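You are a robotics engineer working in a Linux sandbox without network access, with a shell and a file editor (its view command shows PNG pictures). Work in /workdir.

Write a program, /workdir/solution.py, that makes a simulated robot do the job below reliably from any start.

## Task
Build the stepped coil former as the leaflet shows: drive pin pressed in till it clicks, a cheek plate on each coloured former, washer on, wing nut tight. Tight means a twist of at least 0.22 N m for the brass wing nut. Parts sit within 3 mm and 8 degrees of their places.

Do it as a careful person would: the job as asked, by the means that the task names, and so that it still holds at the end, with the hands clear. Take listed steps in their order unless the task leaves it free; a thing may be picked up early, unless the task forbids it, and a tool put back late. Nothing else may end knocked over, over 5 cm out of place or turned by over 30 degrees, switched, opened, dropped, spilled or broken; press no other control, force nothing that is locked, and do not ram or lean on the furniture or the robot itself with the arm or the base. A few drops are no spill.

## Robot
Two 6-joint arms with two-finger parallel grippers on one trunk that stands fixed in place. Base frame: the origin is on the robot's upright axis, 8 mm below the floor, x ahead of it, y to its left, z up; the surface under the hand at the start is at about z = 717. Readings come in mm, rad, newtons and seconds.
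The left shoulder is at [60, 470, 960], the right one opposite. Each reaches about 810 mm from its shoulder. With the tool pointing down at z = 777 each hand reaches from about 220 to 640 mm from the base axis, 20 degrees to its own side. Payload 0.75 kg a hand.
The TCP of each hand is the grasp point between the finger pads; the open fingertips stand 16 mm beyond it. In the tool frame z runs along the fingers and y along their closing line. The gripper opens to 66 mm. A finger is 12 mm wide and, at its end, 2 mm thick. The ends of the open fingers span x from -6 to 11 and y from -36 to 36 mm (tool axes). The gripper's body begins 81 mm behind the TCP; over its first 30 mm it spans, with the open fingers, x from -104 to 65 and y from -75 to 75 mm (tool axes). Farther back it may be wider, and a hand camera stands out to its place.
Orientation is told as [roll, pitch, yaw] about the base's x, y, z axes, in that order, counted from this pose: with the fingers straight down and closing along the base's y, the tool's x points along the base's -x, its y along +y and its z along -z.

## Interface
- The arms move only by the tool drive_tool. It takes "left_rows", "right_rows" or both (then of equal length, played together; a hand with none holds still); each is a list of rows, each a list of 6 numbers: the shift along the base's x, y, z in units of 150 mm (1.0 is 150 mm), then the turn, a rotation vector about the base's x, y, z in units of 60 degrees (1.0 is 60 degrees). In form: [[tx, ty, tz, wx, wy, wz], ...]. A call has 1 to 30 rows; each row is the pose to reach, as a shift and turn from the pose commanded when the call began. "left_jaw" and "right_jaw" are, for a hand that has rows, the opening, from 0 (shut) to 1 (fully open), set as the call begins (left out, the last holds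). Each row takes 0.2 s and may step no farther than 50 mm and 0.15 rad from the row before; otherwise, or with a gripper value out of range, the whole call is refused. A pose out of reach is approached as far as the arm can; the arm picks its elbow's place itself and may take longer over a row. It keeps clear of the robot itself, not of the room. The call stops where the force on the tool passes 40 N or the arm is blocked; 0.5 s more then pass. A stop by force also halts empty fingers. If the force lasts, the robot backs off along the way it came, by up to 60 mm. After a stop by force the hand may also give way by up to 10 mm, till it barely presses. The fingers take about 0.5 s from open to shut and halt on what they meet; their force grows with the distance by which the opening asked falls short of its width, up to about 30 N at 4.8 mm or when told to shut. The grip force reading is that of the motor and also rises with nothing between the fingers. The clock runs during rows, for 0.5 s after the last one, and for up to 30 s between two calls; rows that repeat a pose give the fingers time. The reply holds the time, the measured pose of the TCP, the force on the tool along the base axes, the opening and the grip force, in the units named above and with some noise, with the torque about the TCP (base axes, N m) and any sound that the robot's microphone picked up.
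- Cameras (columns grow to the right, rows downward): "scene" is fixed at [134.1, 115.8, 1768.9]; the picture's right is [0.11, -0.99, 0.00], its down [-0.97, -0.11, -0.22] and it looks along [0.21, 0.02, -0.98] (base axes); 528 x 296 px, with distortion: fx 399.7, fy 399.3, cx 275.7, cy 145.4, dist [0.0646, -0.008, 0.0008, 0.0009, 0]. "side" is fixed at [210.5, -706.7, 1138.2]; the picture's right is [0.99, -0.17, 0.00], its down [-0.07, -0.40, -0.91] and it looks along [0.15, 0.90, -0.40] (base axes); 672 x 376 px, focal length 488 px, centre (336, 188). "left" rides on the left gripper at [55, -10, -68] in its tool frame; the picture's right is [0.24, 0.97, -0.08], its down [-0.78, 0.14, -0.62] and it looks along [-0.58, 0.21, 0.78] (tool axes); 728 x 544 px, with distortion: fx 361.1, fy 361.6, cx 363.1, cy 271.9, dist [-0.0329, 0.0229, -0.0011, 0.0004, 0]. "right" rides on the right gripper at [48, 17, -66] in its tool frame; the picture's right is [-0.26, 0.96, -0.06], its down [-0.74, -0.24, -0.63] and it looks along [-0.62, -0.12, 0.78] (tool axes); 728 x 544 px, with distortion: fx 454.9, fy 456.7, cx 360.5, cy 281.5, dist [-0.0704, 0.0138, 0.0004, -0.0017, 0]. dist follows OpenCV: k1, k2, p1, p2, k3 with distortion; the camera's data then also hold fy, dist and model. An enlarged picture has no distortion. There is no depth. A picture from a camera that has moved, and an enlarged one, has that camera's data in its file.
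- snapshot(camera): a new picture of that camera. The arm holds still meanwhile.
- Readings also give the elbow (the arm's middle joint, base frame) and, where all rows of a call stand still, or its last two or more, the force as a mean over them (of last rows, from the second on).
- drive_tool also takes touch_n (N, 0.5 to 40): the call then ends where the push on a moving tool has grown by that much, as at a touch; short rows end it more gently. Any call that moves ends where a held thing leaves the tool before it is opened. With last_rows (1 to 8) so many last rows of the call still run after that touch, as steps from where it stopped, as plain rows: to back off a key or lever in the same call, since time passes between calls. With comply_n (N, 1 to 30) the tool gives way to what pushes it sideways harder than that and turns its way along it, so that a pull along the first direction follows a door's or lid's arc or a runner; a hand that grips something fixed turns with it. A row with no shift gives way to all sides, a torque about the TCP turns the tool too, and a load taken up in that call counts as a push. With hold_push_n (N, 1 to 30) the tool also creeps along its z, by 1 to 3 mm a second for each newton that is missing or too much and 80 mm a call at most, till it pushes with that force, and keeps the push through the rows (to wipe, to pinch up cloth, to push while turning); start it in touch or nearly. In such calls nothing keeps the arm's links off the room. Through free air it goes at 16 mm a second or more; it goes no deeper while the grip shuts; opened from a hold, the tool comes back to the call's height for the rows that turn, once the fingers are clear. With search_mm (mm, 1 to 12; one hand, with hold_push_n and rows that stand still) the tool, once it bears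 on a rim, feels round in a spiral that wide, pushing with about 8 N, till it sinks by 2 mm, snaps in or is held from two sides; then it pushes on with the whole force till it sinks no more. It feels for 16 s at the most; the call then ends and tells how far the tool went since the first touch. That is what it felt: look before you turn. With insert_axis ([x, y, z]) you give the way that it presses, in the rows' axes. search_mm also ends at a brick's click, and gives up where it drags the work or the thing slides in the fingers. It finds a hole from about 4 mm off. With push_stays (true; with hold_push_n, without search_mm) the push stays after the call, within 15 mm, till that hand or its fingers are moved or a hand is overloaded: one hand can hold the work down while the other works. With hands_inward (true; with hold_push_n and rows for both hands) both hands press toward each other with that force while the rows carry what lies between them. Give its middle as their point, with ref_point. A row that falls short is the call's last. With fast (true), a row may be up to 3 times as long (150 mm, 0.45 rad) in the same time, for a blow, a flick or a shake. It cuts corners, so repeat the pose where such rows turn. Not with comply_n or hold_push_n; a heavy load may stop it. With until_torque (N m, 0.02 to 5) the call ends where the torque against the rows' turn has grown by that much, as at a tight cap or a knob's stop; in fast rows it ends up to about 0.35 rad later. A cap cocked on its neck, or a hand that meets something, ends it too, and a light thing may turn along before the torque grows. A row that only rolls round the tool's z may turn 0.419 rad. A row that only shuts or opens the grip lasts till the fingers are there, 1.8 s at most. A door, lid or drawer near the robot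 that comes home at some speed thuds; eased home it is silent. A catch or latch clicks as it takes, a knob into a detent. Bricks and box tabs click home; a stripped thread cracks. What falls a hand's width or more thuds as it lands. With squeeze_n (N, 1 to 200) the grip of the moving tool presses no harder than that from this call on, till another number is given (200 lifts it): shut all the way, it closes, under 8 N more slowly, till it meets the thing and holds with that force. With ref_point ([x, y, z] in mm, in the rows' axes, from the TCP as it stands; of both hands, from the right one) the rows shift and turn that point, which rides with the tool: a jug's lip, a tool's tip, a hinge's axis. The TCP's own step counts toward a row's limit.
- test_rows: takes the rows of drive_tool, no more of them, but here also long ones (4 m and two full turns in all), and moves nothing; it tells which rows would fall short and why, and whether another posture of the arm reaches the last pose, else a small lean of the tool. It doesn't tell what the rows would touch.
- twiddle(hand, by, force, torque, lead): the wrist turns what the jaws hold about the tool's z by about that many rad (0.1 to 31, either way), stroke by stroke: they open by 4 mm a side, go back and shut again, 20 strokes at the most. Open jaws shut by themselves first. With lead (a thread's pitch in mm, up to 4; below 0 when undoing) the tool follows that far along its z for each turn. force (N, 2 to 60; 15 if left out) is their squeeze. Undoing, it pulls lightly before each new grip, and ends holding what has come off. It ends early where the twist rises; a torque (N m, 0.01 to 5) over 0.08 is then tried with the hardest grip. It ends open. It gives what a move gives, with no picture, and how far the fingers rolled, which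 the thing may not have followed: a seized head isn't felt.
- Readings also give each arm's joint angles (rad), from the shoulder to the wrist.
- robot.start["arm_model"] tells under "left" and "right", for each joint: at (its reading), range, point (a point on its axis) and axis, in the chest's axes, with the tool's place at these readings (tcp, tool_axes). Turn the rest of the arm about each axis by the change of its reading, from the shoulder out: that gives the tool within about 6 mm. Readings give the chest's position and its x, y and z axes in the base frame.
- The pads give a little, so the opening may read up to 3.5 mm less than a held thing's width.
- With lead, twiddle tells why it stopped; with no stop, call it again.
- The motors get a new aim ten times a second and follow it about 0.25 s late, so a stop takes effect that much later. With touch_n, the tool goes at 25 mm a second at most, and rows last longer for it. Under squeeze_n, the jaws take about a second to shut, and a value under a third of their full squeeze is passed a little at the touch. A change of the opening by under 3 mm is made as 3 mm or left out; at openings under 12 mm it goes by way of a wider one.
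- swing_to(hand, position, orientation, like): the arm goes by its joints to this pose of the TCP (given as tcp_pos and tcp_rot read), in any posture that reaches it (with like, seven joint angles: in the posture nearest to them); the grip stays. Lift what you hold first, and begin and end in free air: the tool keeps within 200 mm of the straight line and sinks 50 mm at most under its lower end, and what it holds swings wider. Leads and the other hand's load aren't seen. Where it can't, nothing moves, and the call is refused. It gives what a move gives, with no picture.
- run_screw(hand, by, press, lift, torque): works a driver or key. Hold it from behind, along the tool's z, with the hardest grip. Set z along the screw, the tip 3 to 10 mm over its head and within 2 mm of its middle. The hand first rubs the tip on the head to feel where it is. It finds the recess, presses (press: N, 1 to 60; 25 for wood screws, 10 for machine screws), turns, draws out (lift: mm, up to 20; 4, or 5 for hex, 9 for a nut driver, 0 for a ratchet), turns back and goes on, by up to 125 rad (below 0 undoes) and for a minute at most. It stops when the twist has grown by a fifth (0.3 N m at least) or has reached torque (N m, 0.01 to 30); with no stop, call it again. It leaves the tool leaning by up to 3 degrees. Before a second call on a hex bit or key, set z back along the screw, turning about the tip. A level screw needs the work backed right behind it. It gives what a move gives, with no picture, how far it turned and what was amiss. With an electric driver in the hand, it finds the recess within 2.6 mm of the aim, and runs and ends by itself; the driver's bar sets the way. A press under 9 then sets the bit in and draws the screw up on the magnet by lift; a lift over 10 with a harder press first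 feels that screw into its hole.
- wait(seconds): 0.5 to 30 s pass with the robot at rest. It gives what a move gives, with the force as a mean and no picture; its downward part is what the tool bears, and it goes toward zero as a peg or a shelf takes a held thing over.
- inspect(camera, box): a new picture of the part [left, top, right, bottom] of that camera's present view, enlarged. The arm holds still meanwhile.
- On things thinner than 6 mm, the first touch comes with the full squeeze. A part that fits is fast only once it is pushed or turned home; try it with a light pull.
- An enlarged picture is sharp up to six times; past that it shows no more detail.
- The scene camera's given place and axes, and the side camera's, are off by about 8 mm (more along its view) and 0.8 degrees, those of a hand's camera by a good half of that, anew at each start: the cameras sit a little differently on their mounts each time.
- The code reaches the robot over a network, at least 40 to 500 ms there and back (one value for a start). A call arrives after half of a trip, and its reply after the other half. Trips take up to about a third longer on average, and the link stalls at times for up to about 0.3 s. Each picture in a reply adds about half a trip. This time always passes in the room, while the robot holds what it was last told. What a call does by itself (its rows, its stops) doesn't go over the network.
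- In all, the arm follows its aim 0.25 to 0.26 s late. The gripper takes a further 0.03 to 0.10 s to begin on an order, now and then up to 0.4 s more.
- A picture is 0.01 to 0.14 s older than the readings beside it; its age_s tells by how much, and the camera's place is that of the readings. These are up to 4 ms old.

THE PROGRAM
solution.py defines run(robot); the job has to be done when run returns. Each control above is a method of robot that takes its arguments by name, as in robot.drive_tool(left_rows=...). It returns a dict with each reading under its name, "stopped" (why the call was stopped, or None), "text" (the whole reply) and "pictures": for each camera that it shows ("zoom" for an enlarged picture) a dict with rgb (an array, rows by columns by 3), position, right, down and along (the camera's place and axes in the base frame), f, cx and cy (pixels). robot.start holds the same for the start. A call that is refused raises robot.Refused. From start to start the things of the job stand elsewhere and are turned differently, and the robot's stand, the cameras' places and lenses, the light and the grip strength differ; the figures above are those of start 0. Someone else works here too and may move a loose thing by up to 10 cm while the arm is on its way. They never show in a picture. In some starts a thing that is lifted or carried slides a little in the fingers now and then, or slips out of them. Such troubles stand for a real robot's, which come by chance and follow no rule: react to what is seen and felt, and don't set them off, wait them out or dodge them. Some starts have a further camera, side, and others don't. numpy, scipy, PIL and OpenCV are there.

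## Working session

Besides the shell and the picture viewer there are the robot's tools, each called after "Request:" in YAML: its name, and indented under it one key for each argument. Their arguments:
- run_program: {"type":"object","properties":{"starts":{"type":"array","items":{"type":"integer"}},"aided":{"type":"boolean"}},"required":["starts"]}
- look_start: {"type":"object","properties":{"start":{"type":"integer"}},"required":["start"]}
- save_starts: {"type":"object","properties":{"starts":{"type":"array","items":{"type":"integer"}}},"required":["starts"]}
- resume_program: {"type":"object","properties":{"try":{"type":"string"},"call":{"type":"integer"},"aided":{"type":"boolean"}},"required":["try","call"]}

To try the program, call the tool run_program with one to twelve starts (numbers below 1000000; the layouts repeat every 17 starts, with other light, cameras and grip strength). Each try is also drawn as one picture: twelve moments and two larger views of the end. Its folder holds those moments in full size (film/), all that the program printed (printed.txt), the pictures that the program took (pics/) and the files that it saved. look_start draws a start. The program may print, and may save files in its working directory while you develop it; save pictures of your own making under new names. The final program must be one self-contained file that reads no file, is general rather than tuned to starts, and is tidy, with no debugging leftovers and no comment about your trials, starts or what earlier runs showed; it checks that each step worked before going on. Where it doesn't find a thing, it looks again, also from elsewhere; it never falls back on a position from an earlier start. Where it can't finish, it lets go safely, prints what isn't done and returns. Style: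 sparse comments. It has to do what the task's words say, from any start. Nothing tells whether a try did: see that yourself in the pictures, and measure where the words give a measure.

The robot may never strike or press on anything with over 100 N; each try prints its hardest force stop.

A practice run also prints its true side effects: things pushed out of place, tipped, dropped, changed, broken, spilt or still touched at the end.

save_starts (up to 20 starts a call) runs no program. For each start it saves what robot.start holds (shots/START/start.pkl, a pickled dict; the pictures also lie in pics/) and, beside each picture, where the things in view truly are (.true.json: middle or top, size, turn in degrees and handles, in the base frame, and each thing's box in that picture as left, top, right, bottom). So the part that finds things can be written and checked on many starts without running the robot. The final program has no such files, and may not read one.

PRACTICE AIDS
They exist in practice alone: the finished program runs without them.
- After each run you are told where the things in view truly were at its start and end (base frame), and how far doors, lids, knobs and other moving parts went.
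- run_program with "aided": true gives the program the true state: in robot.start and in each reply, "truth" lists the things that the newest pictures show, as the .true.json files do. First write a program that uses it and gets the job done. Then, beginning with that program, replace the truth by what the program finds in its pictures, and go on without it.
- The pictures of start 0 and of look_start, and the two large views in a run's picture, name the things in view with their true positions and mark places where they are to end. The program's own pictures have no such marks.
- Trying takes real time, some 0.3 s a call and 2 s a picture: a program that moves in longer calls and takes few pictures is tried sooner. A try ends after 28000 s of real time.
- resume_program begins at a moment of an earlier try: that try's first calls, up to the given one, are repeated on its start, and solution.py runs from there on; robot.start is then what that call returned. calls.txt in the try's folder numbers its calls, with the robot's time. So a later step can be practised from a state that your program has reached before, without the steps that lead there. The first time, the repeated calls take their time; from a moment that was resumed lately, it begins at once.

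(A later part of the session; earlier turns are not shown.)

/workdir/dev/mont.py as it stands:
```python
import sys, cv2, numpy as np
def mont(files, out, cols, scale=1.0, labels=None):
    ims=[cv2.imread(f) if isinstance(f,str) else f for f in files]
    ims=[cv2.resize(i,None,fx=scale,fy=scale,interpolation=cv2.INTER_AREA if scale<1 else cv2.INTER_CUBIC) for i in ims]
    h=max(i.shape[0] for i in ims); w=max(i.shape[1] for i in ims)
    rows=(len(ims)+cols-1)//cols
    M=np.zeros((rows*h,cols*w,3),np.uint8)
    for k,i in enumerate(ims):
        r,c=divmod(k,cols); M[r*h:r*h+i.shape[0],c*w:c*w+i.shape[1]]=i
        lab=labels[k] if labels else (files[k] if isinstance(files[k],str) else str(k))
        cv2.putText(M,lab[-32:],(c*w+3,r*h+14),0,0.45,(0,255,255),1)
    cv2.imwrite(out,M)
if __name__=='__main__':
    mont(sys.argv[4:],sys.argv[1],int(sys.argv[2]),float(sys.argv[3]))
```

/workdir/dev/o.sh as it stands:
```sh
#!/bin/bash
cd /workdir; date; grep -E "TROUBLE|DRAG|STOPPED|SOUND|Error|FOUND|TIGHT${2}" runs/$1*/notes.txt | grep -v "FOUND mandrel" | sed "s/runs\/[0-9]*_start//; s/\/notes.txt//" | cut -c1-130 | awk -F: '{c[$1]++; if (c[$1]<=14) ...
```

Request:
run_program:
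  starts: [36,69,20,21,22,23,24,25]

```text
start 36: the program ran to its end; ended at 1863 s after 856 calls; force stops 0; side effects: none; picture: runs/038_start36/film.png
truly, at the start (base frame, mm): mandrel foot middle [431.0, 135.0, 766.0], turned -161.0 degrees; white former middle [309.0, -35.0, 721.0], turned -101.0 degrees; brown cheek plate middle [435.0, 495.0, 726.0], turned -8.0 degrees; blue former middle [425.0, -35.0, 721.0], turned 23.0 degrees; brown cheek plate middle [423.0, 411.0, 726.0], turned -8.0 degrees; green former middle [322.0, -131.0, 721.0], turned 87.0 degrees; brown cheek plate middle [411.0, 327.0, 726.0], turned -8.0 degrees; yellow former middle [360.0, -225.0, 721.0], turned -3.0 degrees; brown cheek plate middle [317.0, 515.0, 726.0], turned -5.0 degrees; red former middle [379.0, -111.0, 721.0], turned -122.0 degrees; brown cheek plate middle [304.0, 431.0, 726.0], turned 157.0 degrees; wide washer middle [293.0, 342.0, 726.0], turned -89.0 degrees; drive pin middle [308.0, -202.0, 759.0], turned 127.0 degrees; brass wing nut middle [280.0, -209.0, 725.0], turned 79.0 degrees; former board middle [344.0, -108.0, 722.0], turned -97.0 degrees; cheek board middle [365.0, 419.0, 716.0], turned -98.0 degrees
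truly, at the end (base frame, mm): mandrel foot middle [296.0, 96.0, 766.0], turned -135.0 degrees; white former middle [296.0, 96.0, 741.0], turned -135.0 degrees; brown cheek plate middle [296.0, 96.0, 808.0], turned -136.0 degrees; blue former middle [296.0, 96.0, 756.0], turned 45.0 degrees; brown cheek plate middle [296.0, 96.0, 778.0], turned -135.0 degrees; green former middle [297.0, 96.0, 771.0], turned -135.0 degrees; brown cheek plate middle [296.0, 96.0, 749.0], turned -135.0 degrees; yellow former middle [296.0, 96.0, 786.0], turned -135.0 degrees; brown cheek plate middle [296.0, 96.0, 793.0], turned -135.0 degrees; red former middle [296.0, 96.0, 801.0], turned 45.0 degrees; brown cheek plate middle [297.0, 96.0, 764.0], turned 45.0 degrees; wide washer middle [296.0, 97.0, 811.0], turned -106.0 degrees; drive pin middle [283.0, 83.0, 767.0], turned -64.0 degrees; brass wing nut middle [296.0, 96.0, 823.0], turned 62.0 degrees; cheek board middle [365.0, 419.0, 716.0], turned -98.0 degrees; copper wire middle [665.0, 484.0, 716.0]
DONE

start 69: the program ran to its end; ended at 3354 s after 1664 calls; force stops 0; side effects: none; picture: runs/038_start69/film.png
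truly, at the start (base frame, mm): mandrel foot middle [371.0, 20.0, 772.0], turned 25.0 degrees; white former middle [260.0, -163.0, 727.0], turned 10.0 degrees; brown cheek plate middle [364.0, 360.0, 732.0], turned 3.0 degrees; blue former middle [268.0, -267.0, 727.0], turned 78.0 degrees; brown cheek plate middle [368.0, 274.0, 732.0], turned 3.0 degrees; green former middle [347.0, -181.0, 727.0], turned 23.0 degrees; brown cheek plate middle [372.0, 188.0, 732.0], turned 3.0 degrees; yellow former middle [352.0, -340.0, 727.0], turned 130.0 degrees; brown cheek plate middle [239.0, 356.0, 732.0], turned 10.0 degrees; red former middle [387.0, -259.0, 727.0], turned 63.0 degrees; brown cheek plate middle [242.0, 264.0, 732.0], turned 167.0 degrees; wide washer middle [245.0, 182.0, 731.0], turned 111.0 degrees; drive pin middle [247.0, -316.0, 765.0], turned 88.0 degrees; brass wing nut middle [196.0, -319.0, 731.0], turned -179.0 degrees; former board middle [300.0, -247.0, 728.0], turned -92.0 degrees; cheek board middle [304.0, 271.0, 722.0], turned -87.0 degrees
truly, at the end (base frame, mm): mandrel foot middle [340.0, 4.0, 772.0], turned 19.0 degrees; white former middle [340.0, 4.0, 747.0], turned 18.0 degrees; brown cheek plate middle [340.0, 5.0, 798.0], turned 17.0 degrees; blue former middle [340.0, 5.0, 762.0], turned 18.0 degrees; brown cheek plate middle [340.0, 4.0, 769.0], turned 18.0 degrees; green former middle [340.0, 4.0, 776.0], turned 18.0 degrees; brown cheek plate middle [340.0, 4.0, 754.0], turned 18.0 degrees; yellow former middle [339.0, 4.0, 791.0], turned 18.0 degrees; brown cheek plate middle [340.0, 5.0, 813.0], turned 17.0 degrees; red former middle [340.0, 5.0, 806.0], turned 17.0 degrees; brown cheek plate middle [340.0, 4.0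, 784.0], turned -162.0 degrees; wide washer middle [340.0, 4.0, 817.0], turned 31.0 degrees; drive pin middle [358.0, 10.0, 773.0], turned -120.0 degrees; brass wing nut middle [233.0, -345.0, 729.0], turned -110.0 degrees; cheek board middle [311.0, 258.0, 722.0], turned -91.0 degrees; former board middle [300.0, -247.0, 728.0], turned -92.0 degrees
tion.py", line 1428, in install
    self.fetch(thing)
    ~~~~~~~~~~^^^^^^^
  File "solution.py", line 1521, in fetch
    self.take(thing, plan)
    ~~~~~~~~~^^^^^^^^^^^^^
  File "solution.py", line 1231, in take
    self.grasp(thing, plan)
    ~~~~~~~~~~^^^^^^^^^^^^^
  File "solution.py", line 1217, in grasp
    self.refresh(thing, pics, 0.45 if kind == 'pin' else 0.55)
    ~~~~~~~~~~~~^^^^^^^^^^^^^^^^^^^^^^^^^^^^^^^^^^^^^^^^^^^^^^
  File "solution.py", line 1205, in refresh
    raise Trouble(f'the {NAMES[thing.kind]} is not where it was')
<run_path>.Trouble: the wing nut is not where it was

start 20: the program ran to its end; ended at 1368 s after 726 calls; force stops 0; side effects: none; picture: runs/038_start20/film.png
truly, at the start (base frame, mm): mandrel foot middle [456.0, 36.0, 760.0], turned 29.0 degrees; white former middle [458.0, -105.0, 713.0], turned 93.0 degrees; brown cheek plate middle [384.0, 385.0, 717.0], turned 6.0 degrees; blue former middle [329.0, -148.0, 713.0], turned 102.0 degrees; brown cheek plate middle [393.0, 298.0, 717.0], turned 6.0 degrees; green former middle [335.0, -234.0, 713.0], turned -56.0 degrees; brown cheek plate middle [402.0, 212.0, 717.0], turned 6.0 degrees; yellow former middle [423.0, -352.0, 713.0], turned -18.0 degrees; brown cheek plate middle [269.0, 379.0, 717.0], turned -19.0 degrees; red former middle [436.0, -287.0, 713.0], turned -53.0 degrees; brown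 cheek plate middle [280.0, 287.0, 717.0], turned -1.0 degrees; wide washer middle [286.0, 200.0, 717.0], turned 110.0 degrees; drive pin middle [335.0, -322.0, 752.0], turned -173.0 degrees; brass wing nut middle [359.0, -373.0, 711.0], turned -90.0 degrees; former board middle [381.0, -227.0, 714.0], turned -87.0 degrees; cheek board middle [335.0, 292.0, 708.0], turned -84.0 degrees
truly, at the end (base frame, mm): mandrel foot middle [335.0, 3.0, 760.0], turned 49.0 degrees; white former middle [334.0, 3.0, 734.0], turned 49.0 degrees; brown cheek plate middle [335.0, 3.0, 802.0], turned -132.0 degrees; blue former middle [335.0, 3.0, 749.0], turned 49.0 degrees; brown cheek plate middle [335.0, 3.0, 772.0], turned -131.0 degrees; green former middle [335.0, 3.0, 765.0], turned -131.0 degrees; brown cheek plate middle [335.0, 3.0, 742.0], turned -131.0 degrees; yellow former middle [335.0, 3.0, 780.0], turned 49.0 degrees; brown cheek plate middle [335.0, 3.0, 787.0], turned -132.0 degrees; red former middle [335.0, 3.0, 795.0], turned 48.0 degrees; brown cheek plate middle [335.0, 3.0, 757.0], turned -131.0 degrees; wide washer middle [334.0, 3.0, 806.0], turned 101.0 degrees; drive pin middle [347.0, 17.0, 760.0], turned -17.0 degrees; brass wing nut middle [335.0, 3.0, 818.0], turned -143.0 degrees; cheek board middle [335.0, 292.0, 708.0], turned -84.0 degrees; former board middle [380.0, -227.0, 714.0], turned -87.0 degrees
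DONE

start 21: the program ran to its end; ended at 1563 s after 864 calls; force stops 0; side effects: none; picture: runs/038_start21/film.png
truly, at the start (base frame, mm): mandrel foot middle [371.0, 167.0, 769.0], turned -147.0 degrees; white former middle [397.0, -6.0, 721.0], turned -172.0 degrees; brown cheek plate middle [348.0, 529.0, 724.0], turned 6.0 degrees; blue former middle [298.0, -30.0, 721.0], turned 135.0 degrees; brown cheek plate middle [357.0, 445.0, 724.0], turned 6.0 degrees; green former middle [329.0, -105.0, 721.0], turned 157.0 degrees; brown cheek plate middle [366.0, 361.0, 724.0], turned 6.0 degrees; yellow former middle [424.0, -209.0, 721.0], turned -78.0 degrees; brown cheek plate middle [231.0, 518.0, 724.0], turned -169.0 degrees; red former middle [429.0, -73.0, 721.0], turned 153.0 degrees; brown cheek plate middle [243.0, 436.0, 724.0], turned -179.0 degrees; drive pin middle [370.0, -203.0, 761.0], turned 128.0 degrees; brass wing nut middle [309.0, -185.0, 726.0], turned 114.0 degrees; cheek board middle [299.0, 439.0, 714.0], turned -84.0 degrees; former board middle [378.0, -88.0, 722.0], turned -74.0 degrees; coil former leaflet middle [687.0, 160.0, 841.0], turned -84.0 degrees
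truly, at the end (base frame, mm): mandrel foot middle [294.0, 110.0, 769.0], turned -153.0 degrees; white former middle [294.0, 111.0, 742.0], turned -153.0 degrees; brown cheek plate middle [294.0, 111.0, 813.0], turned 27.0 degrees; blue former middle [294.0, 111.0, 758.0], turned -153.0 degrees; brown cheek plate middle [294.0, 110.0, 782.0], turned 27.0 degrees; green former middle [294.0, 111.0, 774.0], turned -153.0 degrees; brown cheek plate middle [294.0, 111.0, 750.0], turned 27.0 degrees; yellow former middle [294.0, 111.0, 790.0], turned -152.0 degrees; brown cheek plate middle [294.0, 110.0, 797.0], turned 28.0 degrees; red former middle [294.0, 110.0, 805.0], turned 27.0 degrees; brown cheek plate middle [294.0, 111.0, 766.0], turned 27.0 degrees; wide washer middle [294.0, 111.0, 817.0], turned -110.0 degrees; drive pin middle [276.0, 102.0, 769.0], turned 127.0 degrees; brass wing nut middle [294.0, 110.0, 829.0], turned -172.0 degrees; cheek board middle [299.0, 438.0, 714.0], turned -84.0 degrees; copper wire middle [569.0, 582.0, 715.0]
DONE

start 22: the program ran to its end; ended at 1932 s after 912 calls; force stops 0; side effects: none; picture: runs/038_start22/film.png
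truly, at the start (base frame, mm): mandrel foot middle [514.0, 4.0, 765.0], turned -131.0 degrees; white former middle [368.0, -150.0, 716.0], turned 132.0 degrees; brown cheek plate middle [464.0, 365.0, 721.0], turned -9.0 degrees; blue former middle [495.0, -154.0, 716.0], turned -123.0 degrees; brown cheek plate middle [451.0, 281.0, 721.0], turned -9.0 degrees; green former middle [340.0, -239.0, 716.0], turned -71.0 degrees; brown cheek plate middle [438.0, 197.0, 721.0], turned -9.0 degrees; yellow former middle [455.0, -334.0, 716.0], turned 37.0 degrees; brown cheek plate middle [343.0, 384.0, 721.0], turned -9.0 degrees; red former middle [468.0, -242.0, 716.0], turned 3.0 degrees; brown cheek plate middle [326.0, 302.0, 721.0], turned -161.0 degrees; wide washer middle [317.0, 217.0, 720.0], turned -80.0 degrees; drive pin middle [369.0, -295.0, 757.0], turned 99.0 degrees; brass wing nut middle [370.0, -355.0, 721.0], turned 1.0 degrees; former board middle [407.0, -235.0, 717.0], turned -96.0 degrees; cheek board middle [391.0, 290.0, 711.0], turned -99.0 degrees
truly, at the end (base frame, mm): mandrel foot middle [339.0, 12.0, 765.0], turned -147.0 degrees; white former middle [339.0, 12.0, 738.0], turned -147.0 degrees; brown cheek plate middle [338.0, 12.0, 809.0], turned 33.0 degrees; blue former middle [339.0, 12.0, 754.0], turned 33.0 degrees; brown cheek plate middle [339.0, 12.0, 778.0], turned 33.0 degrees; green former middle [339.0, 12.0, 770.0], turned 33.0 degrees; brown cheek plate middle [339.0, 12.0, 746.0], turned 33.0 degrees; yellow former middle [339.0, 12.0, 786.0], turned -147.0 degrees; brown cheek plate middle [339.0, 12.0, 793.0], turned 33.0 degrees; red former middle [339.0, 12.0, 801.0], turned -147.0 degrees; brown cheek plate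 middle [338.0, 12.0, 762.0], turned -147.0 degrees; wide washer middle [338.0, 13.0, 813.0], turned -99.0 degrees; drive pin middle [322.0, 1.0, 765.0], turned 169.0 degrees; brass wing nut middle [339.0, 12.0, 825.0], turned 33.0 degrees; cheek board middle [391.0, 290.0, 711.0], turned -99.0 degrees; former board middle [407.0, -235.0, 717.0], turned -96.0 degrees
DONE

start 23: the program ran to its end; ended at 1780 s after 907 calls; force stops 0; side effects: none; picture: runs/038_start23/film.png
truly, at the start (base frame, mm): mandrel foot middle [357.0, 19.0, 771.0], turned -92.0 degrees; white former middle [299.0, -100.0, 724.0], turned 89.0 degrees; brown cheek plate middle [360.0, 350.0, 728.0], turned -1.0 degrees; blue former middle [382.0, -117.0, 724.0], turned -115.0 degrees; brown cheek plate middle [358.0, 256.0, 728.0], turned -1.0 degrees; green former middle [258.0, -235.0, 724.0], turned -119.0 degrees; brown cheek plate middle [357.0, 162.0, 728.0], turned -1.0 degrees; yellow former middle [267.0, -380.0, 721.0], turned -90.0 degrees; brown cheek plate middle [240.0, 349.0, 728.0], turned -14.0 degrees; red former middle [341.0, -245.0, 724.0], turned -161.0 degrees; brown cheek plate middle [240.0, 261.0, 728.0], turned 175.0 degrees; wide washer middle [236.0, 163.0, 727.0], turned -92.0 degrees; drive pin middle [235.0, -319.0, 764.0], turned 154.0 degrees; brass wing nut middle [352.0, -182.0, 729.0], turned -27.0 degrees; former board middle [302.0, -231.0, 725.0], turned -98.0 degrees; cotton thread middle [687.0, -273.0, 710.0]
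truly, at the end (base frame, mm): mandrel foot middle [357.0, 19.0, 771.0], turned -93.0 degrees; white former middle [357.0, 19.0, 745.0], turned -92.0 degrees; brown cheek plate middle [357.0, 19.0, 800.0], turned -92.0 degrees; blue former middle [358.0, 19.0, 761.0], turned 87.0 degrees; brown cheek plate middle [357.0, 19.0, 769.0], turned -92.0 degrees; green former middle [357.0, 19.0, 776.0], turned 88.0 degrees; brown cheek plate middle [358.0, 19.0, 753.0], turned -93.0 degrees; yellow former middle [357.0, 19.0, 792.0], turned 88.0 degrees; brown cheek plate middle [357.0, 19.0, 815.0], turned 87.0 degrees; red former middle [358.0, 19.0, 808.0], turned 87.0 degrees; brown cheek plate middle [357.0, 19.0, 784.0], turned -92.0 degrees; wide washer middle [357.0, 19.0, 819.0], turned 38.0 degrees; drive pin middle [356.0, -1.0, 772.0], turned -168.0 degrees; brass wing nut middle [357.0, 19.0, 831.0], turned 121.0 degrees; cheek board middle [298.0, 257.0, 718.0], turned -91.0 degrees; former board middle [302.0, -231.0, 725.0], turned -98.0 degrees
DONE

start 24: the program ran to its end; ended at 1543 s after 755 calls; force stops 0; side effects: none; picture: runs/038_start24/film.png
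truly, at the start (base frame, mm): mandrel foot middle [488.0, 38.0, 772.0], turned 30.0 degrees; white former middle [425.0, -136.0, 724.0], turned 170.0 degrees; brown cheek plate middle [466.0, 355.0, 730.0], turned -5.0 degrees; blue former middle [304.0, -89.0, 724.0], turned -37.0 degrees; brown cheek plate middle [458.0, 266.0, 730.0], turned -5.0 degrees; green former middle [323.0, -362.0, 716.0], turned 171.0 degrees; brown cheek plate middle [450.0, 177.0, 730.0], turned -5.0 degrees; yellow former middle [337.0, -225.0, 724.0], turned -152.0 degrees; brown cheek plate middle [349.0, 362.0, 730.0], turned 155.0 degrees; red former middle [422.0, -223.0, 724.0], turned 113.0 degrees; brown cheek plate middle [337.0, 280.0, 730.0], turned 174.0 degrees; wide washer middle [329.0, 188.0, 729.0], turned 114.0 degrees; drive pin middle [333.0, -263.0, 764.0], turned -62.0 degrees; brass wing nut middle [251.0, -279.0, 729.0], turned -67.0 degrees; former board middle [357.0, -197.0, 725.0], turned -95.0 degrees; cheek board middle [399.0, 272.0, 719.0], turned -95.0 degrees
truly, at the end (base frame, mm): mandrel foot middle [331.0, 11.0, 772.0], turned 71.0 degrees; white former middle [331.0, 11.0, 746.0], turned -109.0 degrees; brown cheek plate middle [331.0, 11.0, 816.0], turned -109.0 degrees; blue former middle [331.0, 11.0, 761.0], turned 71.0 degrees; brown cheek plate middle [330.0, 11.0, 785.0], turned -109.0 degrees; green former middle [330.0, 11.0, 777.0], turned -109.0 degrees; brown cheek plate middle [331.0, 11.0, 753.0], turned -109.0 degrees; yellow former middle [330.0, 11.0, 793.0], turned -109.0 degrees; brown cheek plate middle [330.0, 11.0, 800.0], turned 71.0 degrees; red former middle [330.0, 11.0, 808.0], turned 71.0 degrees; brown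 cheek plate middle [331.0, 11.0, 769.0], turned 71.0 degrees; wide washer middle [330.0, 11.0, 819.0], turned 105.0 degrees; drive pin middle [337.0, 29.0, 772.0], turned -11.0 degrees; brass wing nut middle [331.0, 11.0, 832.0], turned -169.0 degrees; cheek board middle [396.0, 268.0, 719.0], turned -95.0 degrees; former board middle [358.0, -196.0, 725.0], turned -95.0 degrees
DONE

start 25: the program ran to its end; ended at 1458 s after 747 calls; force stops 0; side effects: none; picture: runs/038_start25/film.png
truly, at the start (base frame, mm): mandrel foot middle [358.0, 235.0, 772.0], turned -12.0 degrees; white former middle [390.0, 89.0, 725.0], turned 101.0 degrees; brown cheek plate middle [366.0, 571.0, 729.0], turned 5.0 degrees; blue former middle [313.0, 36.0, 725.0], turned -178.0 degrees; brown cheek plate middle [373.0, 477.0, 729.0], turned 5.0 degrees; green former middle [336.0, -38.0, 725.0], turned -143.0 degrees; brown cheek plate middle [381.0, 383.0, 729.0], turned 5.0 degrees; yellow former middle [417.0, -12.0, 725.0], turned -31.0 degrees; brown cheek plate middle [251.0, 565.0, 729.0], turned 13.0 degrees; red former middle [363.0, -147.0, 725.0], turned -12.0 degrees; brown cheek plate middle [255.0, 465.0, 729.0], turned 11.0 degrees; wide washer middle [264.0, 374.0, 728.0], turned -87.0 degrees; drive pin middle [364.0, -115.0, 765.0], turned 65.0 degrees; brass wing nut middle [309.0, -102.0, 730.0], turned -75.0 degrees; former board middle [385.0, -28.0, 726.0], turned -85.0 degrees; cheek board middle [315.0, 473.0, 719.0], turned -85.0 degrees
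truly, at the end (base frame, mm): mandrel foot middle [435.0, 217.0, 772.0], turned -13.0 degrees; white former middle [435.0, 217.0, 746.0], turned 168.0 degrees; brown cheek plate middle [435.0, 217.0, 800.0], turned -12.0 degrees; blue former middle [435.0, 217.0, 762.0], turned 168.0 degrees; brown cheek plate middle [435.0, 217.0, 770.0], turned -12.0 degrees; green former middle [435.0, 217.0, 777.0], turned 168.0 degrees; brown cheek plate middle [435.0, 216.0, 754.0], turned -12.0 degrees; yellow former middle [435.0, 216.0, 793.0], turned -12.0 degrees; brown cheek plate middle [435.0, 217.0, 816.0], turned -12.0 degrees; red former middle [435.0, 217.0, 808.0], turned 168.0 degrees; brown cheek plate middle [435.0, 217.0, 785.0], turned -12.0 degrees; wide washer middle [435.0, 216.0, 819.0], turned -122.0 degrees; drive pin middle [454.0, 212.0, 773.0], turned -153.0 degrees; brass wing nut middle [435.0, 217.0, 831.0], turned -53.0 degrees; cheek board middle [315.0, 473.0, 719.0], turned -85.0 degrees; copper wire middle [583.0, 628.0, 720.0]
DONE
```

```bash
cd /workdir && dev/o.sh 038; grep -n "CHECKPOINT" runs/038_start69/notes.txt | tail -3; awk '$1>=760' runs/038_start69/notes.txt | grep -v "settle" | cut -c1-150 | grep -v "mandrel" | tail -90
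```

```text
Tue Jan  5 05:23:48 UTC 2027
20:48 DRAG [-115.91  -31.06    0.  ] True
20:132 SOUND snap
20:542 STOPPED stopped in row 5 (right hand): the held thing left the tool; the commanded pose is now the measured one
20:542 TROUBLE the wing nut slipped out of the fingers
20:556 FOUND nut [335.25   1.37 827.76] 0.001 0.905
20:721 TIGHT [0.03 0.09 0.24 0.35 0.44]
21:51 DRAG [-79.34 -60.88   0.  ] True
21:132 SOUND snap
21:522 TROUBLE the red former is not where it was
21:536 FOUND red [372.29 -94.55 724.33] 0.0 1.0
21:860 TIGHT [-0.01  0.11  0.25  0.31  0.42]
22:53 FOUND nut [ 365.94 -359.14  720.17] 0.0 0.868
22:55 DRAG [-170.    0.    0.] True
22:72 STOPPED stopped in row 23 (left hand): the held thing left the tool; the commanded pose is now the measured one
22:124 TROUBLE the left hand cannot reach [430. -14. 857.]
22:139 FOUND pin [432.49 -12.13 815.24] 0.003 0.829
22:141 DRAG [ 0. 80.  0.] True
22:158 STOPPED stopped in row 18 (left hand): the held thing left the tool; the commanded pose is now the measured one
22:170 TROUBLE the drive pin is not where it was
22:183 FOUND pin [428.19  60.16 814.47] 0.056 0.738
22:185 DRAG [-112.58  -65.      0.  ] True
22:222 TROUBLE the drive pin is not where it was
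22:234 FOUND pin [322.75  -5.76 814.24] 0.11 0.919
22:287 SOUND snap
22:688 STOPPED stopped in row 6 (right hand): the held thing left the tool; the commanded pose is now the measured one
23:65 FOUND yellow [ 258.72 -380.83  726.79] 0.15 0.994
23:71 FOUND cheek [232.96 261.77 730.17] 0.0 0.956
23:121 SOUND snap
23:207 STOPPED stopped in row 6 (left hand): the held thing left the tool; the commanded pose is now the measured one
23:207 TROUBLE the cheek plate slipped out of the fingers
23:219 FOUND cheek [349.74 162.83 730.45] 0.0 0.984
23:338 STOPPED stopped in row 6 (right hand): the held thing left the tool; the commanded pose is now the measured one
23:338 TROUBLE the green former slipped out of the fingers
23:355 FOUND green [ 245.98 -231.12  730.23] 0.0 1.0
23:452 TROUBLE the yellow former cannot be reached
23:466 FOUND yellow [ 258.73 -380.56  727.61] 0.155 1.0
23:486 TROUBLE the yellow former cannot be reached
23:500 FOUND yellow [ 258.58 -380.84  728.09] 0.162 1.0
23:902 TIGHT [0.09 0.22 0.31 0.4  0.58]
24:51 DRAG [-158.63  -20.88    0.  ] True
24:146 SOUND snap
24:751 TIGHT [-0.05 -0.05 -0.03  0.29  0.42]
25:112 SOUND snap
25:425 TROUBLE the right hand cannot reach [326. -24. 736.]
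25:434 TROUBLE the red former cannot be set in place as it is held
25:743 TIGHT [0.06 0.15 0.17 0.4  0.49]
36:48 DRAG [-135.23  -36.23    0.  ] True
36:130 SOUND snap
36:492 TROUBLE the red former is not where it was
36:509 FOUND red [385.27 -59.4  725.15] 0.001 1.0
36:851 TIGHT [0.02 0.23 0.3  0.39 0.54]
69:63 FOUND nut [ 191.86 -321.77  731.61] 0.0 0.781
69:65 DRAG [-25.98 -15.     0.  ] True
69:144 SOUND snap
69:399 TROUBLE the yellow former is not where it was
69:416 FOUND yellow [ 317.64 -298.01  732.58] 0.0 1.0
69:600 STOPPED stopped in row 5 (right hand): the held thing left the tool; the commanded pose is now the measured one
69:600 TROUBLE the wing nut slipped out of the fingers
69:745 FOUND nut [ 239.19 -335.84  732.92] 0.0 0.555
69:749 TROUBLE the wing nut is not where it was
69:895 FOUND nut [ 239.76 -335.84  730.46] 0.0 0.576
69:905 TROUBLE the wing nut is not where it was
69:1051 FOUND nut [ 239.69 -335.77  731.19] 0.0 0.576
69:1055 TROUBLE the wing nut is not where it was
69:1201 FOUND nut [ 241.13 -333.75  732.95] 0.0 0.58
NUT 102 low [0.59 0.67 0.68 0.73 0.74] med 0.82
held cheek 121 low [0.88 0.89 0.9  0.91 0.91] med 0.98
held former 132 low [0.78 0.91 0.93 0.93 0.94] med 1.0
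held nut 33 low [0.58 0.61 0.64 0.67 0.67] med 0.79
held pin 29 low [0.61 0.7  0.71 0.76 0.79] med 0.92
held washer 25 low [0.75 0.75 0.75 0.76 0.79] med 0.84
pin top 24 low [0.8  0.83 0.84 0.86 0.87] med 0.89
refresh cheek 82 low [0.68 0.85 0.86 0.88 0.92] med 0.99
refresh cheek seated 40 low [0.71 0.75 0.75 0.77 0.77] med 0.83
refresh former 100 low [0.51 0.52 0.55 0.86 0.98] med 1.0
refresh former seated 40 low [0.64 0.69 0.71 0.75 0.76] med 0.84
refresh mandrel 231 low [0.62 0.62 0.69 0.7  0.7 ] med 0.87
refresh mandrel seated 15 low [0.73 0.76 0.8  0.83 0.84] med 0.89
refresh nut 29 low [0.41 0.41 0.41 0.43 0.43] med 0.84
refresh pin 20 low [0.01 0.05 0.58 0.6  0.66] med 0.82
refresh washer 16 low [0.89 0.94 0.94 1.   1.  ] med 1.0
refresh washer seated 8 low [0.78 0.79 0.8  0.85 0.85] med 0.85
witness 10 low [0.83 0.85 0.85 0.86 0.87] med 0.87
{'pin': [9, 2], 'former': [40, 1], 'stir': [49], 'cheek': [40], 'washer': [8, 1], 'nut': [7, 1]}
{'former': [2.44, 2.67, 2.65], 'pin': [1.33, 0.93, 0.8], 'cheek': [4.43, 1.83, 2.28], 'washer': [1.96, 2.2, 1.79], 'nut': [2.33, 0.81, 1.33]}
367:521 CHECKPOINT red t 1039.9 cpu 88.646
392:553 CHECKPOINT cheek t 1093.0 cpu 90.814
416:582 CHECKPOINT washer t 1138.1 cpu 97.218
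1345 spot nut [231.94 344.56 764.93] [0.44, 0.38, 0.35, 0.33, 0.33, 0.31]
1351 spot nut [443.95 282.29 732.54] [0.46, 0.39, 0.38, 0.27, 0.18, 0.16]
1351 FOUND nut [ 245.73 -329.99  728.86] 0.198 0.582
1352 plan nut 7.584 right tilt 0.25 28.528 0
1356 refresh nut 0.411 1.0 [-0.95 -0.89 -0.45  1.16 -0.06  1.89]
1356 TROUBLE the wing nut is not where it was
1374 spot nut [ 241.26 -335.75  722.52] [0.57, 0.56, 0.54, 0.54, 0.54, 0.51]
1380 spot nut [ 484.79 -133.07  735.64] [0.51, 0.47, 0.47, 0.44, 0.43, 0.42]
1386 spot nut [ 225.29 -344.27  729.99] [0.45, 0.45, 0.42]
1392 spot nut [ 241.22 -333.77  732.55] [0.52, 0.5, 0.5, 0.48, 0.46, 0.45]
1398 spot nut [ 227.23 -365.73  726.3 ] [0.52, 0.49, 0.48, 0.39, 0.36, 0.33]
1404 spot nut [376.57  -8.49 744.79] [0.47, 0.44, 0.42, 0.39, 0.38, 0.36]
1410 spot nut [ 245.99 -328.93  730.74] [0.53, 0.47, 0.46, 0.41, 0.38, 0.38]
1416 spot nut [ 545.06 -170.76  729.11] [0.43]
1422 spot nut [ 417.41 -310.13  796.16] [0.55, 0.46, 0.46, 0.37, 0.34, 0.34]
1428 spot nut [ 536.81 -203.91  740.16] [0.42, 0.42, 0.42]
1436 spot nut [217.94 122.42 733.67] [0.29, 0.29, 0.27, 0.27, 0.26, 0.25]
1442 spot nut [259.46 116.85 731.33] [0.33, 0.28, 0.26, 0.25, 0.24, 0.22]
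1448 spot nut [340.84   1.12 831.05] [0.25]
1454 spot nut [219.25 257.97 726.19] [0.54, 0.54, 0.49, 0.47, 0.47, 0.44]
1460 spot nut [339.19   6.59 831.61] [0.35, 0.32, 0.31, 0.31, 0.29, 0.27]
1466 spot nut [ 245.73 -329.99  728.86] []
1473 spot nut [219.76 325.61 731.86] [0.26]
1479 spot nut [226.33 328.16 732.01] [0.41, 0.41, 0.4, 0.39, 0.37, 0.37]
1485 spot nut [578.94 137.31 721.04] [0.46, 0.44, 0.39, 0.35, 0.34, 0.28]
1491 spot nut [219.54 275.4  731.44] [0.48, 0.47, 0.45, 0.44, 0.41, 0.39]
1497 spot nut [228.5  337.45 746.13] [0.49, 0.45, 0.4, 0.4, 0.35, 0.3]
1503 spot nut [443.84 282.08 732.68] [0.48, 0.45, 0.41, 0.23]
1503 FOUND nut [ 241.26 -335.75  722.52] 0.0 0.56
1504 REFUSED [ 246.88 -329.71  729.44] fall short: row 5, 6 (row 5: the arm would meet the robot's body; short by 5.0 mm and 0.0 rad; no clear posture
1505 plan nut 7.846 right tilt 0.25 32.528 1
1508 refresh nut 0.463 1.0 [-0.43 -0.03 -0.35  0.    0.01 -0.8 ]
1508 TROUBLE the wing nut is not where it was
1525 spot nut [ 238.69 -335.42  734.39] [0.55, 0.53, 0.53, 0.53, 0.52, 0.52]
1531 spot nut [ 226.76 -364.53  724.22] [0.47, 0.47, 0.43, 0.41, 0.41, 0.4]
1537 spot nut [ 236.88 -348.69  751.33] [0.44, 0.42, 0.37, 0.21, 0.15]
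1543 spot nut [ 225.41 -347.05  730.17] [0.5, 0.48, 0.47, 0.47, 0.46, 0.46]
1549 spot nut [ 227.42 -365.96  727.12] [0.51, 0.5, 0.48, 0.27]
1555 spot nut [334.2   -8.45 829.78] [0.42, 0.41, 0.39, 0.39, 0.39, 0.38]
1561 spot nut [ 245.26 -332.35  727.15] [0.54, 0.53, 0.52, 0.36, 0.35, 0.33]
1567 spot nut [ 241.26 -335.75  722.52] []
1573 spot nut [ 418.47 -312.23  802.06] [0.51, 0.47, 0.43, 0.36, 0.28, 0.28]
1579 spot nut [ 539.64 -187.36  736.05] [0.46, 0.44, 0.43]
1587 spot nut [379.33  17.61 757.32] [0.36, 0.33, 0.33, 0.33, 0.32, 0.23]
1593 spot nut [227.51 214.09 763.83] [0.49, 0.42, 0.4, 0.37, 0.36, 0.34]
1599 spot nut [347.69  31.83 732.76] [0.32, 0.28, 0.28, 0.26, 0.26, 0.25]
1605 spot nut [345.19 314.48 732.29] [0.49, 0.45, 0.44, 0.4, 0.4, 0.31]
1611 spot nut [337.39   5.77 831.27] [0.35, 0.34, 0.31, 0.3, 0.29, 0.25]
1617 spot nut [ 241.26 -335.75  722.52] []
1624 spot nut [223.25 356.02 719.7 ] [0.4, 0.39, 0.35, 0.33]
1630 spot nut [227.09 354.12 735.02] [0.37, 0.31, 0.24]
1636 spot nut [572.98 141.64 730.42] [0.44, 0.38, 0.37, 0.37, 0.36, 0.35]
1642 spot nut [219.78 276.15 732.06] [0.49, 0.48, 0.46, 0.45, 0.42, 0.41]
1648 spot nut [228.47 337.39 747.75] [0.47, 0.42, 0.4, 0.31]
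1654 spot nut [443.83 282.21 732.24] [0.47, 0.44, 0.42, 0.29, 0.27, 0.27]
1654 FOUND nut [ 238.69 -335.42  734.39] 0.0 0.555
1655 REFUSED [ 241.38 -322.63  739.49] fall short: row 6 (row 6: the arm would meet the robot's body; short by 12.0 mm and 0.0 rad; no clear posture r
1656 REFUSED [ 243.65 -328.83  741.28] fall short: row 5, 6 (row 5: the arm would meet the robot's body; short by 21.0 mm and 0.0 rad; no clear postur
1657 plan nut 6.861 right tilt 0.5 25.528 2
1660 refresh nut 0.414 1.0 [ 0.47  0.89 -0.13  0.   -0.   -2.7 ]
1660 TROUBLE the wing nut is not where it was
1664 Traceback (most recent call last):
  File "solution.py", line 1800, in run
    main(restore(robot, Job) if robot.start.get('clock', 1) > 0 else Job(robot))
    ~~~~^^^^^^^^^^^^^^^^^^^^^^^^^^^^^^^^^^^^^^^^^^^^^^^^^^^^^^^^^^^^^^^^^^^^^^^^
  File "solution.py", line 1808, in main
    j.build(); note('DONE'); print('DONE')
    ~~~~~~~^^
  File "solution.py", line 1383, in build
    self.persist(thing)
    ~~~~~~~~~~~~^^^^^^^
  File "solution.py", line 1398, in persist
    return self.install(thing)
           ~~~~~~~~~~~~^^^^^^^
  File "solution.py", line 1428, in install
    self.fetch(thing)
    ~~~~~~~~~~^^^^^^^
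  File "solution.py", line 1521, in fetch
    self.take(thing, plan)
    ~~~~~~~~~^^^^^^^^^^^^^
  File "solution.py", line 1231, in take
    self.grasp(thing, plan)
    ~~~~~~~~~~^^^^^^^^^^^^^
  File "solution.py", line 1217, in grasp
    self.refresh(thing, pics, 0.45 if kind == 'pin' else 0.55)
    ~~~~~~~~~~~~^^^^^^^^^^^^^^^^^^^^^^^^^^^^^^^^^^^^^^^^^^^^^^
  File "solution.py", line 1205, in refresh
    raise Trouble(f'the {NAMES[thing.kind]} is not where it was')
<run_path>.Trouble: the wing nut is not where it was
1664 END t 3354.2 cpu 334.465
```

```bash
cd /workdir && awk '$1>=582 && $1<=625' runs/038_start69/notes.txt | cut -c1-170; cd dev; cat sh.py; python3 sh.py 038_start69 582-750 "nut"
```

```text
582 refresh washer 0.8 1.0 [ 0.2  -0.42 -0.59  0.   -0.    0.  ]
582 CHECKPOINT washer t 1138.1 cpu 97.218
585 REFUSED [ 198.43 -318.37  738.62] fall short: row 5, 6 (row 5: the arm would meet the robot's body; short by 64.0 mm and 0.0 rad; no clear posture reaches the last po
586 REFUSED [ 203.57 -317.79  737.52] fall short: row 5, 6 (row 5: the arm would meet the robot's body; short by 16.0 mm and 0.0 rad; no clear posture reaches the last po
587 REFUSED [ 197.24 -317.63  739.16] fall short: row 6 (row 6: the arm would meet the robot's body; short by 9.0 mm and 0.0 rad; no clear posture reaches the last pose f
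588 plan nut 2.828 right tilt 0.5 32.528 3
590    settle [-0.23 -0.34 -1.36]
591 refresh nut 0.852 1.0 [ 0.41 -0.27 -0.12 -0.01  0.    0.14]
591    settle [  0.19  -0.59 -45.48]
593 refresh nut 0.812 1.0 [-0.12  0.14  0.08 -0.    0.    0.8 ]
594    settle [-0.72  0.13 -6.39]
595    settle [-0.25  0.3  -0.4 ]
596 at grip [ 0.4  -0.45  0.94]
596    settle [-0.4   0.45 -0.94]
597 width 17.6 18.528
599 held nut 0.797 0.885 [ -0.15   0.13   2.3    0.15 -10.63   1.41] w 17.6
600 STOPPED stopped in row 5 (right hand): the held thing left the tool; the commanded pose is now the measured one
600 TROUBLE the wing nut slipped out of the fingers
608 spot mandrel [340.08   0.31 741.37] [0.79, 0.79, 0.79, 0.79, 0.79, 0.79]
608 FOUND mandrel [340.08   0.31 741.37] 0.001 0.795
616 spot nut [ 232.29 -350.43  710.57] [0.54, 0.53, 0.5, 0.5, 0.49, 0.48]
622 spot nut [ 224.98 -347.67  728.32] [0.48, 0.46, 0.45, 0.45, 0.44, 0.43]
import sys,pickle,cv2,re
from mont import mont
L=[e for e in pickle.load(open(f'/workdir/runs/{sys.argv[1]}/log.pkl','rb')) if e['tag']=='show']
a,b=map(int,sys.argv[2].split('-')); pat=sys.argv[3] if len(sys.argv)>3 else ''
L=[e for e in L if a<=e['call']<=b and re.search(pat,e['name'])]; print(len(L)); L=L[:20]
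cols=1 if len(L)<2 else 2 if len(L)<5 else 3 if len(L)<10 else 4 if len(L)<13 else 5
mont([cv2.imdecode(e['jpg'],1) for e in L],'/workdir/v/m1.png',cols,min(1,1400/728/cols),[f"{e['call']} {e['name']}" for e in L])
25
```

```bash
cd /workdir/dev; python3 sh.py 038_start69 590-622 "nut|held"; cp ../v/m1.png ../v/m2.png; python3 sh.py 038_start69 746-910 "^nut"
```

```text
5
2
```

View /workdir/v/m2.png

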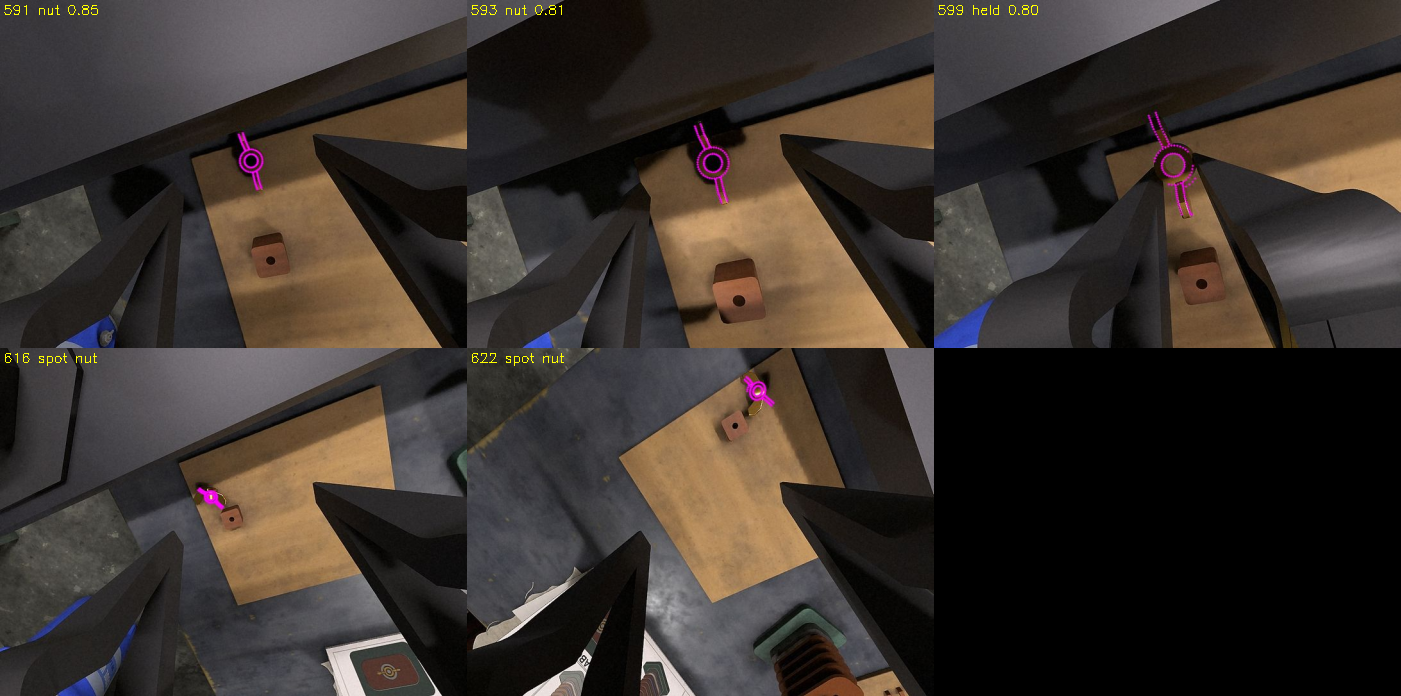

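View /workdir/v/m1.png

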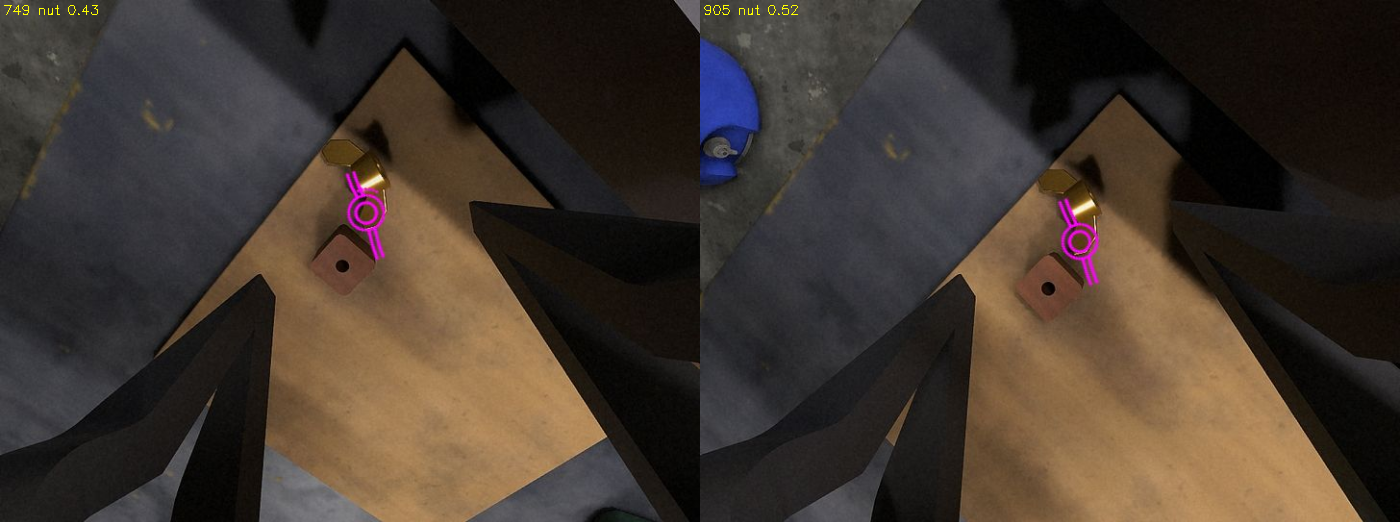

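```bash
cd /workdir && f(){ awk -v a=$2 -v b=$3 '$1>=a && $1<=b' runs/038_start$1/notes.txt | grep -v "settle\|spot" | cut -c1-150; echo; }; f 22 53 290 | grep -v " drag " | head -80; f 22 675 720 | head -20; f 20 520 560
```

```text
53 FOUND nut [ 365.94 -359.14  720.17] 0.0 0.868
55 plan mandrel 3.098 left tilt 0.5 23.907 0
55 DRAG [-170.    0.    0.] True
58 refresh mandrel 0.885 0.628 [ 0.41  0.18  0.25  0.02 -0.07  0.26]
60 refresh mandrel 0.838 0.71 [ 0.   -0.15  0.05 -0.06 -0.07 -0.05]
65 at grip [ 0.93  0.68 -0.06]
66 width 9.9 9.907
72 STOPPED stopped in row 23 (left hand): the held thing left the tool; the commanded pose is now the measured one
83 FOUND mandrel [447.38   0.55 732.05] 0.001 0.99
84 plan pin 1.609 right tilt 0.25 19.944 0
87 refresh pin 0.887 1.0 [ 0.36  0.15  0.02  0.06 -0.03  0.26]
89 refresh pin 0.925 1.0 [-0.48  0.21 -1.01  0.05 -0.05 -0.28]
92 at grip [0.97 0.2  0.67]
93 width 4.6 5.944
95 held pin 0.983 0.725 [ 0.56 -0.32  0.    0.13 -0.85  0.  ] w 4.6
100 held pin 0.949 0.738 [-0.85  0.28 -0.   -0.22  0.72  0.01] w 4.6
100 refresh mandrel 0.994 0.832 [-0.01 -0.31  0.22 -0.03 -0.03  0.07]
104 witness 0.849 1.0 [ 0.4   0.71 -0.66 -0.04 -0.02  0.15] -0.068
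105 held pin 0.815 0.738 [-0.11 -0.04  0.    0.18  0.16  0.  ] w 4.6
111 RUB pin 0 [-0.75 -0.32 -2.97] [-2.8 -2.4  2.1]
113    push 5 [-1.96  0.19 -9.55]
114    push 7 [ 0.25 -0.01 -9.57]
115    push 9 [  1.47  -0.05 -10.39]
115 TRY pin 0 [1.79 0.3  4.9 ] [  1.47  -0.05 -10.39] [ 1.6  2.8 13.3]
116 home pin [  0.18   0.06 -10.06] -13.87
124 refresh mandrel 0.917 0.958 [-0.14  0.2   0.14 -0.01  0.03  0.07]
124 pin top 0.831 1.0 [-0.03 -0.29  4.16]
124 TROUBLE the left hand cannot reach [430. -14. 857.]
132 FOUND mandrel [447.4    0.75 732.09] 0.001 0.887
139 FOUND pin [432.49 -12.13 815.24] 0.003 0.829
141 plan mandrel 4.582 left tilt 0.78 23.907 0
141 DRAG [ 0. 80.  0.] True
144 refresh mandrel 0.944 0.962 [ 0.27 -0.42  0.24 -0.05  0.11 -0.06]
146 refresh mandrel 0.937 0.962 [-0.02 -0.01  0.22 -0.05  0.05 -0.02]
150 at grip [-0.95  1.14  1.11]
152 width 9.5 9.907
158 STOPPED stopped in row 18 (left hand): the held thing left the tool; the commanded pose is now the measured one
167 FOUND mandrel [442.2   68.01 731.83] 0.002 0.915
168 plan pin 1.686 left tilt 0.25 19.944 0
170 refresh pin 0.05 1.0 [-1.02 -1.34  0.    0.    0.   -0.01]
170 TROUBLE the drive pin is not where it was
176 FOUND mandrel [442.36  68.02 731.4 ] 0.003 0.941
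183 FOUND pin [428.19  60.16 814.47] 0.056 0.738
185 plan mandrel 4.239 left tilt 0.5 23.907 0
185 DRAG [-112.58  -65.      0.  ] True
189 refresh mandrel 0.848 0.672 [-0.45 -0.59  0.81 -0.05 -0.03 -0.18]
191 refresh mandrel 0.812 0.699 [-0.12  0.14 -0.1   0.06 -0.05  0.26]
194 at grip [ 0.95 -0.68  0.21]
196 width 9.5 9.907
218 FOUND mandrel [341.64  13.75 731.71] 0.0 0.959
220 plan pin 0.472 left tilt 0.0 19.944 0
222 refresh pin 0.013 1.0 [ 0.04 -0.02  0.   -0.   -0.    0.  ]
222 TROUBLE the drive pin is not where it was
228 FOUND mandrel [341.61  13.99 731.79] 0.003 0.94
234 FOUND pin [322.75  -5.76 814.24] 0.11 0.919
236 plan pin 0.531 right tilt 0.0 19.944 0
240 refresh pin 0.863 1.0 [-0.93 -0.91 -0.22  0.34  0.13 -0.37]
242 refresh pin 0.956 1.0 [-0.31 -0.13  0.53  0.77 -1.33 -0.72]
245 at grip [ 0.42 -0.31  0.42]
246 width 4.6 5.944
248 held pin 0.926 0.675 [ 0.24  0.01  0.   -0.62  1.89 -0.  ] w 4.6
253 held pin 0.961 0.637 [ 0.02 -0.16 -0.   -0.1  -4.44 -0.01] w 4.6
253 refresh mandrel 0.982 0.859 [-1.81 -3.79  0.15  0.08 -0.06  1.03]
257 witness 0.869 1.0 [-0.51  0.58 -0.93  0.01 -0.12 -0.13] -0.005
258 held pin 0.913 0.688 [-0.15  0.04 -0.    0.63  4.93  0.02] w 4.6
264 RUB pin 0 [-0.26 -0.4  -3.45] [-0.8 -2.2  1. ]
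266    push 5 [-0.55 -0.6  -6.63]
267    push 7 [-1.42 -0.6  -8.5 ]
268    push 9 [-1.74 -0.62 -9.86]
268 TRY pin 0 [0.85 0.21 3.84] [-1.74 -0.62 -9.86] [-1.7 -2.6 11.3]
269 home pin [-1.42 -0.75 -9.78] -13.87
277 refresh mandrel 0.908 0.906 [ 0.35 -0.11  0.35 -0.01 -0.   -0.15]
277 pin top 0.925 1.0 [1.61 0.13 5.17]
283 press 4 [-1.69 -0.17  4.15] [-0.7  0.6  4.6]
284 press 6 [-0.7  -0.97  4.07] [ 1.9 -3.6  6.9]
285 press 10 [-1.17  0.64  3.95] [-2.9  5.   8.2]
286 press 14 [ 0.09 -1.19  3.7 ] [-0.1  1.4 12.3]
287 SOUND snap
287 press 18 [ 0.21 -0.37  0.55] [-1.6  1.2 15.9]

675 refresh washer 0.863 1.0 [ 0.16  0.42  0.04 -0.   -0.   -0.  ]
675 CHECKPOINT washer t 1476.8 cpu 122.406
677 plan nut 3.238 right tilt 0.0 26.814 0
680 refresh nut 0.862 1.0 [ 0.23  0.65  1.27  0.02 -0.   -0.29]
682 refresh nut 0.856 1.0 [ 0.07  0.17 -0.06  0.01 -0.01  0.14]
686 at grip [ 0.79 -0.75  0.6 ]
687 width 19.8 19.814
688 STOPPED stopped in row 6 (right hand): the held thing left the tool; the commanded pose is now the measured one
688 TROUBLE the wing nut slipped out of the fingers
697 FOUND mandrel [340.05  10.13 731.78] 0.004 0.856
704 FOUND nut [ 366.66 -358.3   720.96] 0.001 0.891
705 plan nut 3.552 right tilt 0.0 26.814 0
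708 refresh nut 0.87 1.0 [-0.41  0.01  0.5   0.03  0.   -0.64]
710 refresh nut 0.878 1.0 [-0.18 -0.11  0.8   0.02  0.   -0.01]
714 at grip [ 0.37 -0.49  0.05]
715 width 19.8 19.814
717 held nut 0.857 0.915 [-0.16  0.01  0.07  0.78 -0.81  1.02] w 19.8

520 at grip [ 0.03  0.02 -0.43]
521 width 19.2 18.962
523 held nut 0.756 0.907 [-0.19  0.09 -0.5  -0.69 -4.37 -0.01] w 19.2
527 held nut 0.876 0.908 [-0.02 -0.01  0.05  0.45  0.23 -0.18] w 19.2
527 refresh mandrel 0.752 0.63 [-0.04 -1.52 -1.87 -0.04  0.01 -0.33]
529 held nut 0.845 0.908 [-0.02 -0.   -0.02 -0.01 -0.33  0.04] w 19.2
532 held nut 0.849 0.9 [ 0.63  0.02 -0.54 -1.   -0.22  1.19] w 18.6
532 TRY nut 0 [-0.34  0.26  1.94] [ 1.13  1.42 -1.5 ] [-1.9 -2.1  4.8]
534 held nut 0.881 0.9 [ 0.22  0.1  -2.01 -0.48 -0.37  1.07] w 18.3
541 held nut 0.881 0.906 [ 0.02  0.16 -0.39 -1.01  0.13  0.1 ] w 18.3
541 TRY nut 1 [-0.55 -0.82  3.  ] [ 1.03  1.19 -1.54] [0.9 0.6 5.3]
542 STOPPED stopped in row 5 (right hand): the held thing left the tool; the commanded pose is now the measured one
542 TROUBLE the wing nut slipped out of the fingers
550 FOUND mandrel [335.33   1.68 729.05] 0.005 0.755
556 FOUND nut [335.25   1.37 827.76] 0.001 0.905
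559 refresh mandrel 0.866 0.539 [-0.29  0.06 -0.37 -0.02  0.07  0.08]
559 NUT 0.852 [-0.1  -0.23  8.67] 1.493 2.355
```

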